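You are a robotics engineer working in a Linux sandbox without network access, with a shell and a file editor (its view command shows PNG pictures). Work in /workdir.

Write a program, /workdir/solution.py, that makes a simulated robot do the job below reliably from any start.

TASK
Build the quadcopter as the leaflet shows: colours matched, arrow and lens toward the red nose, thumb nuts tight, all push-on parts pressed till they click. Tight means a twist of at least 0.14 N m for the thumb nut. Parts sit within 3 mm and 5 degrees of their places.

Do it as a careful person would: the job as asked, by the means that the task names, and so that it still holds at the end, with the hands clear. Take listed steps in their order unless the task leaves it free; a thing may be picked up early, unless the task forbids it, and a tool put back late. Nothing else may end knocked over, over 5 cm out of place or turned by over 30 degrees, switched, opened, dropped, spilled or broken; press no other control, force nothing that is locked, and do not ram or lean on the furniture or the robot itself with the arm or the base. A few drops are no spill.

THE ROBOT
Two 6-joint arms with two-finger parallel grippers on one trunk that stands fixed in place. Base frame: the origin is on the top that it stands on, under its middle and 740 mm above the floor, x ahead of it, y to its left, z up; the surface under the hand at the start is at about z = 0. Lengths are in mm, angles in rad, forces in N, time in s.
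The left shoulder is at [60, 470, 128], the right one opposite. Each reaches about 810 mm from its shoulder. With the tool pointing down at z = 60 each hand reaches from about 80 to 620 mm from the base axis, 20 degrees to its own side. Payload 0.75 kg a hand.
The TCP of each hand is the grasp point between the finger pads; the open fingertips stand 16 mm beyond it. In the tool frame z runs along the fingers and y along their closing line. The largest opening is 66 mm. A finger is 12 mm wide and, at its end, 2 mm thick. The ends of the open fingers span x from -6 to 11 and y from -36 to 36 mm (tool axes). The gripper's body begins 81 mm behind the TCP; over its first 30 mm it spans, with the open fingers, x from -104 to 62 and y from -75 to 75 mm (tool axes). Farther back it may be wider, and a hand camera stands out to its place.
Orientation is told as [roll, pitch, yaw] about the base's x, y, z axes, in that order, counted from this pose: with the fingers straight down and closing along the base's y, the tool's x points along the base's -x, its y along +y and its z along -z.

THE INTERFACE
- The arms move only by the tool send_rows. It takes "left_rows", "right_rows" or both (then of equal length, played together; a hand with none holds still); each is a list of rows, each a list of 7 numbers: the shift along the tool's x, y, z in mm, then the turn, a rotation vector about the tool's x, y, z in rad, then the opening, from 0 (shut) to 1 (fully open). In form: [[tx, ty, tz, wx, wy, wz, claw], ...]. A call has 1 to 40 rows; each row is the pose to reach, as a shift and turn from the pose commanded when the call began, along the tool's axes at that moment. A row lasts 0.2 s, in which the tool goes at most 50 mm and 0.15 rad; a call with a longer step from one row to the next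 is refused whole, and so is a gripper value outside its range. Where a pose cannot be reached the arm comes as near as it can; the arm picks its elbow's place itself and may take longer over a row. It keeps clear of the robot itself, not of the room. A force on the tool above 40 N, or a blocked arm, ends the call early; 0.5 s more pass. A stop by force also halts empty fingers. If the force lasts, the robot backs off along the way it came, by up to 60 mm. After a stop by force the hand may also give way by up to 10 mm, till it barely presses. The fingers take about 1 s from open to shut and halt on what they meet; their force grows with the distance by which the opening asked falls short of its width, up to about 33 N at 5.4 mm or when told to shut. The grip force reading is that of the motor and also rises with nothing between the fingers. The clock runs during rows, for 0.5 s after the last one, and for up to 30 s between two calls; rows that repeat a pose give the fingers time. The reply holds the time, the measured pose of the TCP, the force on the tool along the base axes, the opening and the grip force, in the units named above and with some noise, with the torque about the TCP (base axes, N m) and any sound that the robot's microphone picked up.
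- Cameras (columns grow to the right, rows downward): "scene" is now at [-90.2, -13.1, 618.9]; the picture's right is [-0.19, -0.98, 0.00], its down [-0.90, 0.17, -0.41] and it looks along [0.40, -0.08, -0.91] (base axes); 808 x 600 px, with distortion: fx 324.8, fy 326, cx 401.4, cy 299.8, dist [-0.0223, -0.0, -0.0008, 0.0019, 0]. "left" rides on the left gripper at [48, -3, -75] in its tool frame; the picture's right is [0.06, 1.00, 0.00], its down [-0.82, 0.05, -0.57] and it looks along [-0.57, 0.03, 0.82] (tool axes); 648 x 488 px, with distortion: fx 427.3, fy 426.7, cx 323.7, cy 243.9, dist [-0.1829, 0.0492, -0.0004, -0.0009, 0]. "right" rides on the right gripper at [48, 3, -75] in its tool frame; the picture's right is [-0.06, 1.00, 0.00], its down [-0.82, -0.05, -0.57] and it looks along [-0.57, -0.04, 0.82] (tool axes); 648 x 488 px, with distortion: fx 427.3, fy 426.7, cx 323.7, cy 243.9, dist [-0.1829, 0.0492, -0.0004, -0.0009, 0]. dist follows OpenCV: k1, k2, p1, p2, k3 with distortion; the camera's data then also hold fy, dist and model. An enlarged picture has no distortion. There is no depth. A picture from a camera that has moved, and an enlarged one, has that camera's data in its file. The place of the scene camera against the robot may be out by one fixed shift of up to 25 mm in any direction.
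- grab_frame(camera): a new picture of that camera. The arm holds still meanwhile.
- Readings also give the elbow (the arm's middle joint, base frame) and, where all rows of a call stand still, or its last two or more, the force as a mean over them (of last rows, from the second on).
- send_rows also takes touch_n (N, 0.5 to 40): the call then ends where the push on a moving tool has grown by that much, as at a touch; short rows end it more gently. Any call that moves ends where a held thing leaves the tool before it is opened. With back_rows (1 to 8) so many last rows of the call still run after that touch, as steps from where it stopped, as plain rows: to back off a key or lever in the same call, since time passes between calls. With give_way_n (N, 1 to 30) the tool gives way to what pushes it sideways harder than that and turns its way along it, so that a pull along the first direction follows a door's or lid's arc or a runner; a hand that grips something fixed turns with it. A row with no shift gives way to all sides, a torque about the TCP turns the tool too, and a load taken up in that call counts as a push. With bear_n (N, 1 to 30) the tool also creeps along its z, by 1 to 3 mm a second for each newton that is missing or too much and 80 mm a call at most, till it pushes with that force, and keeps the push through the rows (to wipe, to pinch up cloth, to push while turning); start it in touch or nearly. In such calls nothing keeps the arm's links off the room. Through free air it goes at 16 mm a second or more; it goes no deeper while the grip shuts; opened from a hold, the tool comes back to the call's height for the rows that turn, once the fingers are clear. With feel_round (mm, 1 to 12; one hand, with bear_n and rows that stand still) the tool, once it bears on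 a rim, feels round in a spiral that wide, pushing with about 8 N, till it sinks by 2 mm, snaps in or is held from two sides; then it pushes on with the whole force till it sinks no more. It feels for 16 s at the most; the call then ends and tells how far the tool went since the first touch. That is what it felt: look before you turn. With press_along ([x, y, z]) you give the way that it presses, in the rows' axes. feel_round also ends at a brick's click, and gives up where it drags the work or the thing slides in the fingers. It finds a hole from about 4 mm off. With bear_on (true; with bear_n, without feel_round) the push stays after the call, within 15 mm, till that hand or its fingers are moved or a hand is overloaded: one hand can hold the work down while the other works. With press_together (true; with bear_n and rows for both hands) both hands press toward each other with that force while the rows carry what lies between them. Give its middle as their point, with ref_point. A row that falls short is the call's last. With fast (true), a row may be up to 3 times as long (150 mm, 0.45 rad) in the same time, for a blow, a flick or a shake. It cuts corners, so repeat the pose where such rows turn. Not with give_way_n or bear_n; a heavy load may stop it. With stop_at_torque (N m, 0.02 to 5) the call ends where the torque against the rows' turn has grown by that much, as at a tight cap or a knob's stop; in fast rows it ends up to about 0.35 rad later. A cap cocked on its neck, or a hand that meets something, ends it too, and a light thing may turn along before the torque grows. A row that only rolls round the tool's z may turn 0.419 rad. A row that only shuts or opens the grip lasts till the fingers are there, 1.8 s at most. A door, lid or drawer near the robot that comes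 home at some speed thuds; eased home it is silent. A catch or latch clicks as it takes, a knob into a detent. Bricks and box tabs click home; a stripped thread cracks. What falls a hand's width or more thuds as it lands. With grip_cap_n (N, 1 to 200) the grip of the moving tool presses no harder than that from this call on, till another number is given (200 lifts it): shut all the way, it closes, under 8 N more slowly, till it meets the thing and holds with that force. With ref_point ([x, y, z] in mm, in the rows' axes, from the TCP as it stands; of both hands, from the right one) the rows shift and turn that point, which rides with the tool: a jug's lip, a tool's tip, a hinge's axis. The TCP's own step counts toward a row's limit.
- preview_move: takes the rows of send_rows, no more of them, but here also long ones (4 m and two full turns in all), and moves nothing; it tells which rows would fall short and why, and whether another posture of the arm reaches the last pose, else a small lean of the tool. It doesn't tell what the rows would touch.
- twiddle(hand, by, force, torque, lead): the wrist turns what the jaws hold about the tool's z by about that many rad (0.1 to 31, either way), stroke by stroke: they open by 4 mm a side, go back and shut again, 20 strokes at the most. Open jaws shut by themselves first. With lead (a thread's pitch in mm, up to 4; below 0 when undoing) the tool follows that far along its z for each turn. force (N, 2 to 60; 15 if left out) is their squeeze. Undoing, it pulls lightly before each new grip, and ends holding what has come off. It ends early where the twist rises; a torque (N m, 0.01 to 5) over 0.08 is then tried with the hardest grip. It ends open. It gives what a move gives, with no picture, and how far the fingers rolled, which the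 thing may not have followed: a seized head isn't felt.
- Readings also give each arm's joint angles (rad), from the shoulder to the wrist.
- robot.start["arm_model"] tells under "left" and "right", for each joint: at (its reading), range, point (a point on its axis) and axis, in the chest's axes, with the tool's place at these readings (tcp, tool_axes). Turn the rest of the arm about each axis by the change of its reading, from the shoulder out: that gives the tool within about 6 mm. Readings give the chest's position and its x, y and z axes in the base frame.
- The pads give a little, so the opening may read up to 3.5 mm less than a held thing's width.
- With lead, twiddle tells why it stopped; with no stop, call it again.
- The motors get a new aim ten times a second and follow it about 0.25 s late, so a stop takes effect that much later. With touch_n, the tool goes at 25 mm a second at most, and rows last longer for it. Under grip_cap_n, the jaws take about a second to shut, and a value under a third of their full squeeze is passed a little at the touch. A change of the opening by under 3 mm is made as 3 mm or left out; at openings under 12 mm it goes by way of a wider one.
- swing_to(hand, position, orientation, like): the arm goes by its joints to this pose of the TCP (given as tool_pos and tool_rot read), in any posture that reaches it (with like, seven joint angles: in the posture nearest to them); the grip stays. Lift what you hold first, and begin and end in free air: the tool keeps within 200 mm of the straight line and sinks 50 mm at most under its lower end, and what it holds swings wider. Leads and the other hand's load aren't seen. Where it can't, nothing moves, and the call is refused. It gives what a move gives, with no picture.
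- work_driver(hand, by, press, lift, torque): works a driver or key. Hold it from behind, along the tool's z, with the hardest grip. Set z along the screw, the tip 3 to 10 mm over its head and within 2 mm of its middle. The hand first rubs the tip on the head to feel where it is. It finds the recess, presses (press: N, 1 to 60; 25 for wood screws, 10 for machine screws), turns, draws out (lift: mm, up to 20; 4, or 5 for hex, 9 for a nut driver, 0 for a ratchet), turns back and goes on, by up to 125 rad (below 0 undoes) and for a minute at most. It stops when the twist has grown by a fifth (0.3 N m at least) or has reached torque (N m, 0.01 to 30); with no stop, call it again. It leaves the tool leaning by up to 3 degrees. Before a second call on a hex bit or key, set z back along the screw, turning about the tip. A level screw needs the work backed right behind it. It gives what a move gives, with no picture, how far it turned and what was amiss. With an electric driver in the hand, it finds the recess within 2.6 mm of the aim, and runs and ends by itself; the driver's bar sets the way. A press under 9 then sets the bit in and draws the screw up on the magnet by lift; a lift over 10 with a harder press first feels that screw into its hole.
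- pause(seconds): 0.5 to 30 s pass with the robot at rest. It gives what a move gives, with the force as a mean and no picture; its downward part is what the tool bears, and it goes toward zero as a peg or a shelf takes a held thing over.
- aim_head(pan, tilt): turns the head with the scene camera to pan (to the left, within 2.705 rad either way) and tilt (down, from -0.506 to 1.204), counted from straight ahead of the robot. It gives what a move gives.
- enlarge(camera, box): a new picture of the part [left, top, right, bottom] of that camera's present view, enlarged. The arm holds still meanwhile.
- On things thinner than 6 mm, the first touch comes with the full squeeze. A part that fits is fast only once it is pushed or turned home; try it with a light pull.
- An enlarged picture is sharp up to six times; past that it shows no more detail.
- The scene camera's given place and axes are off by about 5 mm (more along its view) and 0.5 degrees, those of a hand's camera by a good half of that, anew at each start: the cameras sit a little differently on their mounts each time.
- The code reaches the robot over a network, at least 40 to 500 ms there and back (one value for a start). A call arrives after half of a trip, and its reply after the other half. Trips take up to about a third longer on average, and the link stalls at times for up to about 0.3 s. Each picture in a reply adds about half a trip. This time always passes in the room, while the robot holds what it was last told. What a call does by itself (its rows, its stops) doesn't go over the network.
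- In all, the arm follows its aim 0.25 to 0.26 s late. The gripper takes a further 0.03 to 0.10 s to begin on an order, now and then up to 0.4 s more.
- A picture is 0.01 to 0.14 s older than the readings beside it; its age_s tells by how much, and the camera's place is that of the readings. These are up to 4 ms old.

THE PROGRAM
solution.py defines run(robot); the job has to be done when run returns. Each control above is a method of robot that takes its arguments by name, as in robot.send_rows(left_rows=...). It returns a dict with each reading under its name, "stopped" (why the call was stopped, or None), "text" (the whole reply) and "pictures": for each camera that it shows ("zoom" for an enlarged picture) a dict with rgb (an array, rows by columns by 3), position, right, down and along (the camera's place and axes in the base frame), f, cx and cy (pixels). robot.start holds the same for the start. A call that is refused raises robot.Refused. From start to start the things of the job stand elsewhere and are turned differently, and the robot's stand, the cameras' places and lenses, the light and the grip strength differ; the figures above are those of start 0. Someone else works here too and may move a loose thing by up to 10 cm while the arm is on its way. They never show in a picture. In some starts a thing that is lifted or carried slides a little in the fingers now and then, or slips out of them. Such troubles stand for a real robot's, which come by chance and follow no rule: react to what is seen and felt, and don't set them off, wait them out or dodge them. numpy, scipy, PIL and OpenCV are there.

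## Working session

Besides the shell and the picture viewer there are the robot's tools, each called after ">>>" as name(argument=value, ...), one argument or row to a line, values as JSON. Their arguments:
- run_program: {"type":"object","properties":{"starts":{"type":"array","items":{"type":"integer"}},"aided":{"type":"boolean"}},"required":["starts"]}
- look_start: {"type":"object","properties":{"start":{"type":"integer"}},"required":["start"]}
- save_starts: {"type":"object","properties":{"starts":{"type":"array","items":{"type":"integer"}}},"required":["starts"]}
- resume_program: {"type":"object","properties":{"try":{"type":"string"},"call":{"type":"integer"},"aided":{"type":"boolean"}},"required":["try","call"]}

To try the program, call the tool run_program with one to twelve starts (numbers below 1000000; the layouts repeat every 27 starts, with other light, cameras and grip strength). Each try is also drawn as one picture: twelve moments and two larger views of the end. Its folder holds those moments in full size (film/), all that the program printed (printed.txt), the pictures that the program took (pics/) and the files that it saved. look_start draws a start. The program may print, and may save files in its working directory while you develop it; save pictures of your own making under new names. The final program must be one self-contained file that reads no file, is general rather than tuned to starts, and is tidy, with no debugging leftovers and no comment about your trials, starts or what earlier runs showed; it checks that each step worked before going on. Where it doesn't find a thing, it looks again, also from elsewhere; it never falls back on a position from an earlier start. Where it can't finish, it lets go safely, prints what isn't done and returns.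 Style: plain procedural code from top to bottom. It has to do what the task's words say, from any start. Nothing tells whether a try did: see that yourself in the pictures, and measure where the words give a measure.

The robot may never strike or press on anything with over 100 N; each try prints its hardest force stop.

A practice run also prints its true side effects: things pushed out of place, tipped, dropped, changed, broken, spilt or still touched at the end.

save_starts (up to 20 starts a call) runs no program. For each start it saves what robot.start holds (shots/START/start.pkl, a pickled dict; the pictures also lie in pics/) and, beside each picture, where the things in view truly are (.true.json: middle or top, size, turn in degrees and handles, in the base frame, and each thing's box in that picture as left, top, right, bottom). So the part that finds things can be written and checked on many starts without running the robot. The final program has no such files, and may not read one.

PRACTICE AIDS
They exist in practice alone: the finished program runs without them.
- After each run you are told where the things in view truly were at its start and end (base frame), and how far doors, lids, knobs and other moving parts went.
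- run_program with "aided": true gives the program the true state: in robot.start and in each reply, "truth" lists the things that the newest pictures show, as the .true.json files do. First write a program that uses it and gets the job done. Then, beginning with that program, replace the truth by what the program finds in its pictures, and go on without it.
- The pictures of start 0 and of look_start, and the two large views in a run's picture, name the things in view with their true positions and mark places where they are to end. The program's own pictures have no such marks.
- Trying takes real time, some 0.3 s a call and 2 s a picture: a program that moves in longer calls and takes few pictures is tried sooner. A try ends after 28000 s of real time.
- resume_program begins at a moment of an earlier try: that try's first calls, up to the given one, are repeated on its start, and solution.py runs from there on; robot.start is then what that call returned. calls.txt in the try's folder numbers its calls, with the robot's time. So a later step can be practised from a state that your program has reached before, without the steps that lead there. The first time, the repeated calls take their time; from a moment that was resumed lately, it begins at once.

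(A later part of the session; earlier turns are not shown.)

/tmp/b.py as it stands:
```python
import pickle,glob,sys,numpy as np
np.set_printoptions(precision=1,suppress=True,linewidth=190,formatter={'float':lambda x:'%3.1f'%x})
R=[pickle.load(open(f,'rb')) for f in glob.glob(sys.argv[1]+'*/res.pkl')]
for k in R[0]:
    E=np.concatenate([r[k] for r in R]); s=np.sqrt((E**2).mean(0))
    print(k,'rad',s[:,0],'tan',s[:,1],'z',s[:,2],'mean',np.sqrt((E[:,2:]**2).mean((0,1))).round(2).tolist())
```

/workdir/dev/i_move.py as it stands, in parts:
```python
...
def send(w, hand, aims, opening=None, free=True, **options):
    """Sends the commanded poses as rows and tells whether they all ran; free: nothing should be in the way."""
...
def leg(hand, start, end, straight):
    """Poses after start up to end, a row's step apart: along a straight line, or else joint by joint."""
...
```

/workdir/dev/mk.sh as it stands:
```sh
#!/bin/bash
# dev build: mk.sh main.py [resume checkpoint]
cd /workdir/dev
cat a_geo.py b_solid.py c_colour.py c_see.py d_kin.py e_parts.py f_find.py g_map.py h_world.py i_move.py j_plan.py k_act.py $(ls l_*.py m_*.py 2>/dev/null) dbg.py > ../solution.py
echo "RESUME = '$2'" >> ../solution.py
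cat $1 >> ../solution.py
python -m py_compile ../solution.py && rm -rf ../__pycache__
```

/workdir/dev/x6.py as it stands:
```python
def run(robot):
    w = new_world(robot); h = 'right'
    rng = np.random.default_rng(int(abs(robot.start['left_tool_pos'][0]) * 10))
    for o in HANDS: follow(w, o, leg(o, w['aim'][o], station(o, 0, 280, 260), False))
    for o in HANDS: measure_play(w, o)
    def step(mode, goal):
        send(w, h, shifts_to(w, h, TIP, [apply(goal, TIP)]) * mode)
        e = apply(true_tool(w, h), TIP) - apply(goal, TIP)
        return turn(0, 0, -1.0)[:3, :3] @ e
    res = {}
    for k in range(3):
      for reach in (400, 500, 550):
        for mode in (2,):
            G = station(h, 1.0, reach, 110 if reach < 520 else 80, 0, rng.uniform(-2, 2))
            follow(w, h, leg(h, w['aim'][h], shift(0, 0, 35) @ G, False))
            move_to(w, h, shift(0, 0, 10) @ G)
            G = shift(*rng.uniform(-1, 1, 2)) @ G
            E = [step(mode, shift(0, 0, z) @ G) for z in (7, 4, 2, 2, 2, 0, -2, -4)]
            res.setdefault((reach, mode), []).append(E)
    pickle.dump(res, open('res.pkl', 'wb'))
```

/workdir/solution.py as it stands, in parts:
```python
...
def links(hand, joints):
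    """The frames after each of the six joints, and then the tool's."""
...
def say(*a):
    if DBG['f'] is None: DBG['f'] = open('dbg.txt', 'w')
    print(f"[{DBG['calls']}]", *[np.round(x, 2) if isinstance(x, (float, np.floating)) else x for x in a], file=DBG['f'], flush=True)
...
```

>>> run_program(
  starts=[0,2,3,4],
  aided=true,
)

```text
start 0: the program crashed; ended at 10 s after 5 calls; force stops 0; side effects: none; picture: runs/021_start0/film.png
truly, at the start (base frame, mm): drone body middle [252.0, -108.0, 15.0], turned -107.0 degrees; motor arm middle [131.0, 43.0, 19.0], turned 54.0 degrees; motor arm middle [169.0, 251.0, 19.0], turned 90.0 degrees; motor arm middle [221.0, 121.0, 19.0], turned 78.0 degrees; motor arm middle [259.0, 291.0, 19.0], turned 104.0 degrees; top deck middle [370.0, 213.0, 7.0], turned -177.0 degrees; flight controller middle [220.0, -245.0, 7.0], turned -118.0 degrees; canopy middle [383.0, -108.0, 12.0], turned -154.0 degrees; battery pack middle [219.0, -314.0, 13.0], turned -58.0 degrees; drone camera middle [157.0, -335.0, 11.0], turned 19.0 degrees; antenna middle [221.0, 6.0, 8.0], turned -30.0 degrees; propeller middle [274.0, -598.0, 9.0], turned 107.0 degrees; propeller middle [237.0, -451.0, 9.0], turned 145.0 degrees; propeller middle [331.0, -520.0, 9.0], turned -78.0 degrees; propeller middle [383.0, -410.0, 9.0], turned -158.0 degrees; thumb nut middle [315.0, -226.0, 7.0], turned 107.0 degrees
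truly, at the end (base frame, mm): drone body middle [252.0, -108.0, 15.0], turned -107.0 degrees; motor arm middle [131.0, 43.0, 19.0], turned 54.0 degrees; motor arm middle [169.0, 251.0, 19.0], turned 90.0 degrees; motor arm middle [221.0, 121.0, 19.0], turned 78.0 degrees; motor arm middle [259.0, 291.0, 19.0], turned 104.0 degrees; top deck middle [370.0, 213.0, 7.0], turned -177.0 degrees; flight controller middle [220.0, -245.0, 7.0], turned -118.0 degrees; canopy middle [383.0, -108.0, 12.0], turned -154.0 degrees; battery pack middle [219.0, -314.0, 13.0], turned -58.0 degrees; drone camera middle [157.0, -335.0, 11.0], turned 19.0 degrees; antenna middle [221.0, 6.0, 8.0], turned -30.0 degrees; propeller middle [274.0, -598.0, 9.0], turned 107.0 degrees; propeller middle [237.0, -451.0, 9.0], turned 145.0 degrees; propeller middle [331.0, -520.0, 9.0], turned -78.0 degrees; propeller middle [383.0, -410.0, 9.0], turned -158.0 degrees; thumb nut middle [315.0, -226.0, 7.0], turned 107.0 degrees
Traceback (most recent call last):
  File "solution.py", line 1361, in run
    for o in HANDS: measure_play(w, o)
                    ~~~~~~~~~~~~^^^^^^
  File "solution.py", line 1017, in measure_play
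    send(w, hand, [links(hand, middle + 0.03 * (-1) ** k)[6]] * 4, free=False)
    ~~~~^^^^^^^^^^^^^^^^^^^^^^^^^^^^^^^^^^^^^^^^^^^^^^^^^^^^^^^^^^^^^^^^^^^^^^
  File "solution.py", line 865, in send
    reply = w["robot"].send_rows(**{hand + "_rows": rows}, **options)
Refused: row 1 steps farther than a row can; nothing moved

start 2: the program crashed; ended at 10 s after 5 calls; force stops 0; side effects: none; picture: runs/021_start2/film.png
truly, at the start (base frame, mm): drone body middle [241.0, 65.0, 15.0], turned 85.0 degrees; motor arm middle [187.0, 228.0, 19.0], turned 56.0 degrees; motor arm middle [260.0, 350.0, 19.0], turned 94.0 degrees; motor arm middle [386.0, 152.0, 19.0], turned 118.0 degrees; motor arm middle [373.0, 395.0, 19.0], turned 106.0 degrees; top deck middle [526.0, 269.0, 7.0], turned -78.0 degrees; flight controller middle [440.0, -226.0, 7.0], turned 171.0 degrees; canopy middle [495.0, -159.0, 12.0], turned 60.0 degrees; battery pack middle [282.0, -355.0, 13.0], turned 117.0 degrees; drone camera middle [217.0, -310.0, 11.0], turned -178.0 degrees; antenna middle [276.0, 226.0, 8.0], turned 139.0 degrees; propeller middle [417.0, -98.0, 9.0], turned -102.0 degrees; propeller middle [484.0, -390.0, 9.0], turned 3.0 degrees; propeller middle [471.0, 7.0, 9.0], turned 140.0 degrees; propeller middle [300.0, -161.0, 9.0], turned -70.0 degrees; thumb nut middle [320.0, -36.0, 7.0], turned 15.0 degrees
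truly, at the end (base frame, mm): drone body middle [241.0, 65.0, 15.0], turned 85.0 degrees; motor arm middle [187.0, 228.0, 19.0], turned 56.0 degrees; motor arm middle [260.0, 350.0, 19.0], turned 94.0 degrees; motor arm middle [386.0, 152.0, 19.0], turned 118.0 degrees; motor arm middle [373.0, 395.0, 19.0], turned 106.0 degrees; top deck middle [526.0, 269.0, 7.0], turned -78.0 degrees; flight controller middle [440.0, -226.0, 7.0], turned 171.0 degrees; canopy middle [495.0, -159.0, 12.0], turned 60.0 degrees; battery pack middle [282.0, -355.0, 13.0], turned 117.0 degrees; drone camera middle [217.0, -310.0, 11.0], turned -178.0 degrees; antenna middle [276.0, 226.0, 8.0], turned 139.0 degrees; propeller middle [417.0, -98.0, 9.0], turned -102.0 degrees; propeller middle [484.0, -390.0, 9.0], turned 3.0 degrees; propeller middle [471.0, 7.0, 9.0], turned 140.0 degrees; propeller middle [300.0, -161.0, 9.0], turned -70.0 degrees; thumb nut middle [320.0, -36.0, 7.0], turned 15.0 degrees
Traceback (most recent call last):
  File "solution.py", line 1361, in run
    for o in HANDS: measure_play(w, o)
                    ~~~~~~~~~~~~^^^^^^
  File "solution.py", line 1017, in measure_play
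    send(w, hand, [links(hand, middle + 0.03 * (-1) ** k)[6]] * 4, free=False)
    ~~~~^^^^^^^^^^^^^^^^^^^^^^^^^^^^^^^^^^^^^^^^^^^^^^^^^^^^^^^^^^^^^^^^^^^^^^
  File "solution.py", line 865, in send
    reply = w["robot"].send_rows(**{hand + "_rows": rows}, **options)
Refused: row 1 steps farther than a row can; nothing moved

start 3: the program crashed; ended at 10 s after 5 calls; force stops 0; side effects: none; picture: runs/021_start3/film.png
truly, at the start (base frame, mm): drone body middle [225.0, 38.0, 15.0], turned 42.0 degrees; motor arm middle [202.0, 180.0, 19.0], turned 113.0 degrees; motor arm middle [229.0, 308.0, 19.0], turned 89.0 degrees; motor arm middle [290.0, 207.0, 19.0], turned 72.0 degrees; motor arm middle [324.0, 371.0, 19.0], turned 93.0 degrees; top deck middle [438.0, 190.0, 7.0], turned -147.0 degrees; flight controller middle [489.0, -46.0, 7.0], turned 134.0 degrees; canopy middle [352.0, -90.0, 12.0], turned -158.0 degrees; battery pack middle [398.0, -353.0, 13.0], turned 134.0 degrees; propeller middle [393.0, -264.0, 9.0], turned 124.0 degrees; propeller middle [270.0, -360.0, 9.0], turned -36.0 degrees; propeller middle [398.0, -468.0, 9.0], turned -75.0 degrees; thumb nut middle [284.0, -133.0, 7.0], turned 174.0 degrees; thumb nut middle [341.0, 28.0, 7.0], turned -51.0 degrees; thumb nut middle [560.0, -327.0, 7.0], turned 27.0 degrees; thumb nut middle [345.0, -19.0, 7.0], turned 53.0 degrees
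truly, at the end (base frame, mm): drone body middle [225.0, 38.0, 15.0], turned 42.0 degrees; motor arm middle [202.0, 180.0, 19.0], turned 113.0 degrees; motor arm middle [229.0, 308.0, 19.0], turned 89.0 degrees; motor arm middle [290.0, 207.0, 19.0], turned 72.0 degrees; motor arm middle [324.0, 371.0, 19.0], turned 93.0 degrees; top deck middle [438.0, 190.0, 7.0], turned -147.0 degrees; flight controller middle [489.0, -46.0, 7.0], turned 134.0 degrees; canopy middle [352.0, -90.0, 12.0], turned -158.0 degrees; battery pack middle [398.0, -353.0, 13.0], turned 134.0 degrees; propeller middle [393.0, -264.0, 9.0], turned 124.0 degrees; propeller middle [270.0, -360.0, 9.0], turned -36.0 degrees; propeller middle [398.0, -468.0, 9.0], turned -75.0 degrees; thumb nut middle [341.0, 28.0, 7.0], turned -51.0 degrees; thumb nut middle [560.0, -327.0, 7.0], turned 27.0 degrees; thumb nut middle [345.0, -19.0, 7.0], turned 53.0 degrees
Traceback (most recent call last):
  File "solution.py", line 1361, in run
    for o in HANDS: measure_play(w, o)
                    ~~~~~~~~~~~~^^^^^^
  File "solution.py", line 1017, in measure_play
    send(w, hand, [links(hand, middle + 0.03 * (-1) ** k)[6]] * 4, free=False)
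    ~~~~^^^^^^^^^^^^^^^^^^^^^^^^^^^^^^^^^^^^^^^^^^^^^^^^^^^^^^^^^^^^^^^^^^^^^^
  File "solution.py", line 865, in send
    reply = w["robot"].send_rows(**{hand + "_rows": rows}, **options)
Refused: row 1 steps farther than a row can; nothing moved

start 4: the program crashed; ended at 9 s after 5 calls; force stops 0; side effects: none; picture: runs/021_start4/film.png
truly, at the start (base frame, mm): drone body middle [435.0, -99.0, 15.0], turned -33.0 degrees; motor arm middle [153.0, 71.0, 19.0], turned 100.0 degrees; motor arm middle [245.0, 214.0, 19.0], turned 88.0 degrees; motor arm middle [308.0, 98.0, 19.0], turned 87.0 degrees; motor arm middle [347.0, 314.0, 19.0], turned 68.0 degrees; top deck middle [432.0, 123.0, 7.0], turned 148.0 degrees; flight controller middle [314.0, -174.0, 7.0], turned 61.0 degrees; canopy middle [472.0, -307.0, 12.0], turned -77.0 degrees; battery pack middle [198.0, -320.0, 13.0], turned 73.0 degrees; drone camera middle [317.0, -434.0, 11.0], turned -8.0 degrees; antenna middle [585.0, 270.0, 8.0], turned 155.0 degrees; propeller middle [199.0, -132.0, 9.0], turned 30.0 degrees; propeller middle [543.0, -314.0, 9.0], turned 115.0 degrees; propeller middle [278.0, -38.0, 9.0], turned 97.0 degrees; propeller middle [466.0, -533.0, 9.0], turned 3.0 degrees; thumb nut middle [249.0, 46.0, 7.0], turned -25.0 degrees
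truly, at the end (base frame, mm): drone body middle [435.0, -99.0, 15.0], turned -33.0 degrees; motor arm middle [153.0, 71.0, 19.0], turned 100.0 degrees; motor arm middle [245.0, 214.0, 19.0], turned 88.0 degrees; motor arm middle [308.0, 98.0, 19.0], turned 87.0 degrees; motor arm middle [347.0, 314.0, 19.0], turned 68.0 degrees; top deck middle [432.0, 123.0, 7.0], turned 148.0 degrees; flight controller middle [314.0, -174.0, 7.0], turned 61.0 degrees; canopy middle [472.0, -307.0, 12.0], turned -77.0 degrees; battery pack middle [198.0, -320.0, 13.0], turned 73.0 degrees; drone camera middle [317.0, -434.0, 11.0], turned -8.0 degrees; antenna middle [585.0, 270.0, 8.0], turned 155.0 degrees; propeller middle [199.0, -132.0, 9.0], turned 30.0 degrees; propeller middle [543.0, -314.0, 9.0], turned 115.0 degrees; propeller middle [278.0, -38.0, 9.0], turned 97.0 degrees; propeller middle [466.0, -533.0, 9.0], turned 3.0 degrees; thumb nut middle [249.0, 46.0, 7.0], turned -25.0 degrees
Traceback (most recent call last):
  File "solution.py", line 1361, in run
    for o in HANDS: measure_play(w, o)
                    ~~~~~~~~~~~~^^^^^^
  File "solution.py", line 1017, in measure_play
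    send(w, hand, [links(hand, middle + 0.03 * (-1) ** k)[6]] * 4, free=False)
    ~~~~^^^^^^^^^^^^^^^^^^^^^^^^^^^^^^^^^^^^^^^^^^^^^^^^^^^^^^^^^^^^^^^^^^^^^^
  File "solution.py", line 865, in send
    reply = w["robot"].send_rows(**{hand + "_rows": rows}, **options)
Refused: row 1 steps farther than a row can; nothing moved
```

```bash
cd /workdir/runs; python /tmp/b.py 021; cat 021*/dbg.txt
```

```text
Traceback (most recent call last):
  File "/tmp/b.py", line 4, in <module>
    for k in R[0]:
             ~^^^
IndexError: list index out of range
cat: '021*/dbg.txt': No such file or directory
```

```bash
cd /workdir/dev; python - <<'EOF'
s=open('i_move.py').read()
s=s.replace('''        send(w, hand, [links(hand, middle + 0.03 * (-1) ** k)[6]] * 4, free=False)
''','''        aims = leg(hand, w["aim"][hand], links(hand, middle + 0.03 * (-1) ** k)[6], False)
        send(w, hand, aims + aims[-1:] * 3, free=False)
''')
open('i_move.py','w').write(s)
s=open('mk.sh').read()
s=s.replace('python -m py_compile','''cat >> ../solution.py <<'E2'
_run = run
def run(robot):
    try: _run(robot)
    except Exception as e:
        import traceback; say(traceback.format_exc()); print('EXCEPTION', repr(e)[:200])
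E2
python -m py_compile''')
open('mk.sh','w').write(s)
EOF
./mk.sh x6.py
```

```text
(no output)
```

>>> run_program(
  starts=[0,2,3],
  aided=true,
)

```text
start 0: the program ran to its end; ended at 168 s after 110 calls; force stops 0; side effects: none; picture: runs/022_start0/film.png
truly, at the start (base frame, mm): drone body middle [252.0, -108.0, 15.0], turned -107.0 degrees; motor arm middle [131.0, 43.0, 19.0], turned 54.0 degrees; motor arm middle [169.0, 251.0, 19.0], turned 90.0 degrees; motor arm middle [221.0, 121.0, 19.0], turned 78.0 degrees; motor arm middle [259.0, 291.0, 19.0], turned 104.0 degrees; top deck middle [370.0, 213.0, 7.0], turned -177.0 degrees; flight controller middle [220.0, -245.0, 7.0], turned -118.0 degrees; canopy middle [383.0, -108.0, 12.0], turned -154.0 degrees; battery pack middle [219.0, -314.0, 13.0], turned -58.0 degrees; drone camera middle [157.0, -335.0, 11.0], turned 19.0 degrees; antenna middle [221.0, 6.0, 8.0], turned -30.0 degrees; propeller middle [274.0, -598.0, 9.0], turned 107.0 degrees; propeller middle [237.0, -451.0, 9.0], turned 145.0 degrees; propeller middle [331.0, -520.0, 9.0], turned -78.0 degrees; propeller middle [383.0, -410.0, 9.0], turned -158.0 degrees; thumb nut middle [315.0, -226.0, 7.0], turned 107.0 degrees
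truly, at the end (base frame, mm): drone body middle [252.0, -108.0, 15.0], turned -107.0 degrees; motor arm middle [131.0, 43.0, 19.0], turned 54.0 degrees; motor arm middle [169.0, 251.0, 19.0], turned 90.0 degrees; motor arm middle [221.0, 121.0, 19.0], turned 78.0 degrees; motor arm middle [259.0, 291.0, 19.0], turned 104.0 degrees; top deck middle [370.0, 213.0, 7.0], turned -177.0 degrees; flight controller middle [220.0, -245.0, 7.0], turned -118.0 degrees; canopy middle [383.0, -108.0, 12.0], turned -154.0 degrees; battery pack middle [219.0, -314.0, 13.0], turned -58.0 degrees; drone camera middle [157.0, -335.0, 11.0], turned 19.0 degrees; antenna middle [221.0, 6.0, 8.0], turned -30.0 degrees; propeller middle [274.0, -598.0, 9.0], turned 107.0 degrees; propeller middle [237.0, -451.0, 9.0], turned 145.0 degrees; propeller middle [331.0, -520.0, 9.0], turned -78.0 degrees; propeller middle [383.0, -410.0, 9.0], turned -158.0 degrees; thumb nut middle [315.0, -226.0, 7.0], turned 107.0 degrees

start 2: the program ran to its end; ended at 164 s after 108 calls; force stops 0; side effects: none; picture: runs/022_start2/film.png
truly, at the start (base frame, mm): drone body middle [241.0, 65.0, 15.0], turned 85.0 degrees; motor arm middle [187.0, 228.0, 19.0], turned 56.0 degrees; motor arm middle [260.0, 350.0, 19.0], turned 94.0 degrees; motor arm middle [386.0, 152.0, 19.0], turned 118.0 degrees; motor arm middle [373.0, 395.0, 19.0], turned 106.0 degrees; top deck middle [526.0, 269.0, 7.0], turned -78.0 degrees; flight controller middle [440.0, -226.0, 7.0], turned 171.0 degrees; canopy middle [495.0, -159.0, 12.0], turned 60.0 degrees; battery pack middle [282.0, -355.0, 13.0], turned 117.0 degrees; drone camera middle [217.0, -310.0, 11.0], turned -178.0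 degrees; antenna middle [276.0, 226.0, 8.0], turned 139.0 degrees; propeller middle [417.0, -98.0, 9.0], turned -102.0 degrees; propeller middle [484.0, -390.0, 9.0], turned 3.0 degrees; propeller middle [471.0, 7.0, 9.0], turned 140.0 degrees; propeller middle [300.0, -161.0, 9.0], turned -70.0 degrees; thumb nut middle [320.0, -36.0, 7.0], turned 15.0 degrees
truly, at the end (base frame, mm): drone body middle [241.0, 65.0, 15.0], turned 85.0 degrees; motor arm middle [187.0, 228.0, 19.0], turned 56.0 degrees; motor arm middle [260.0, 350.0, 19.0], turned 94.0 degrees; motor arm middle [386.0, 152.0, 19.0], turned 118.0 degrees; motor arm middle [373.0, 395.0, 19.0], turned 106.0 degrees; top deck middle [526.0, 269.0, 7.0], turned -78.0 degrees; flight controller middle [440.0, -226.0, 7.0], turned 171.0 degrees; canopy middle [495.0, -159.0, 12.0], turned 60.0 degrees; battery pack middle [282.0, -355.0, 13.0], turned 117.0 degrees; drone camera middle [217.0, -310.0, 11.0], turned -178.0 degrees; antenna middle [276.0, 226.0, 8.0], turned 139.0 degrees; propeller middle [417.0, -98.0, 9.0], turned -102.0 degrees; propeller middle [484.0, -390.0, 9.0], turned 3.0 degrees; propeller middle [471.0, 7.0, 9.0], turned 140.0 degrees; propeller middle [300.0, -161.0, 9.0], turned -70.0 degrees; thumb nut middle [320.0, -36.0, 7.0], turned 15.0 degrees

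start 3: the program ran to its end; ended at 158 s after 112 calls; force stops 0; side effects: none; picture: runs/022_start3/film.png
truly, at the start (base frame, mm): drone body middle [225.0, 38.0, 15.0], turned 42.0 degrees; motor arm middle [202.0, 180.0, 19.0], turned 113.0 degrees; motor arm middle [229.0, 308.0, 19.0], turned 89.0 degrees; motor arm middle [290.0, 207.0, 19.0], turned 72.0 degrees; motor arm middle [324.0, 371.0, 19.0], turned 93.0 degrees; top deck middle [438.0, 190.0, 7.0], turned -147.0 degrees; flight controller middle [489.0, -46.0, 7.0], turned 134.0 degrees; canopy middle [352.0, -90.0, 12.0], turned -158.0 degrees; battery pack middle [398.0, -353.0, 13.0], turned 134.0 degrees; propeller middle [393.0, -264.0, 9.0], turned 124.0 degrees; propeller middle [270.0, -360.0, 9.0], turned -36.0 degrees; propeller middle [398.0, -468.0, 9.0], turned -75.0 degrees; thumb nut middle [284.0, -133.0, 7.0], turned 174.0 degrees; thumb nut middle [341.0, 28.0, 7.0], turned -51.0 degrees; thumb nut middle [560.0, -327.0, 7.0], turned 27.0 degrees; thumb nut middle [345.0, -19.0, 7.0], turned 53.0 degrees
truly, at the end (base frame, mm): drone body middle [225.0, 38.0, 15.0], turned 42.0 degrees; motor arm middle [202.0, 180.0, 19.0], turned 113.0 degrees; motor arm middle [229.0, 308.0, 19.0], turned 89.0 degrees; motor arm middle [290.0, 207.0, 19.0], turned 72.0 degrees; motor arm middle [324.0, 371.0, 19.0], turned 93.0 degrees; top deck middle [438.0, 190.0, 7.0], turned -147.0 degrees; flight controller middle [489.0, -46.0, 7.0], turned 134.0 degrees; canopy middle [352.0, -90.0, 12.0], turned -158.0 degrees; battery pack middle [398.0, -353.0, 13.0], turned 134.0 degrees; antenna middle [498.0, 314.0, 8.0], turned -171.0 degrees; thumb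 nut middle [341.0, 28.0, 7.0], turned -51.0 degrees; thumb nut middle [345.0, -19.0, 7.0], turned 53.0 degrees; quadcopter leaflet middle [644.0, -20.0, 133.0], turned -90.0 degrees
```

```bash
cd /workdir/runs; python /tmp/b.py 022; cat 022*/dbg.txt
```

```text
(400, 2) rad [0.5 0.5 0.5 0.5 0.4 0.8 0.7 0.8] tan [1.0 0.9 0.3 0.3 0.3 0.3 0.2 0.2] z [0.6 0.5 0.6 0.6 0.7 1.0 0.7 0.4] mean [0.64, 0.25, 0.69]
(500, 2) rad [0.4 0.4 0.6 0.9 0.6 0.6 0.4 0.5] tan [0.2 0.2 0.2 0.2 0.2 0.3 0.3 0.3] z [0.8 0.8 0.8 1.1 0.8 0.7 0.9 0.6] mean [0.63, 0.26, 0.83]
(550, 2) rad [0.6 0.5 0.7 0.7 0.7 0.4 0.6 0.5] tan [0.7 0.6 0.4 0.4 0.4 0.3 0.3 0.3] z [1.2 1.0 1.2 1.3 1.1 0.9 1.2 0.9] mean [0.6, 0.37, 1.1]
[0] play left [1.84 9.11 7.93 2.65 2.67 0.92] [1.03 0.79 1.52 1.73 1.33 2.11] 3.6
[0] play right [ 0.9  10.04  4.53  3.74  4.65  1.94] [1.19 1.33 2.49 1.07 2.37 1.37] 3.57
[0] play left [1.51 9.09 4.74 2.8  2.57 3.26] [2.12 1.63 1.57 0.85 0.76 1.71] 3.6
[0] play right [0.9  9.82 6.75 3.44 2.5  0.9 ] [0.87 0.93 2.51 0.41 1.82 0.56] 3.59
[0] play left [ 1.48 11.51  3.91  2.41  4.67  2.89] [1.16 0.91 1.96 0.63 1.7  1.59] 3.59
[0] play right [0.9  8.84 4.51 2.83 3.59 0.9 ] [0.63 1.86 4.03 0.74 2.34 0.78] 3.61
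```

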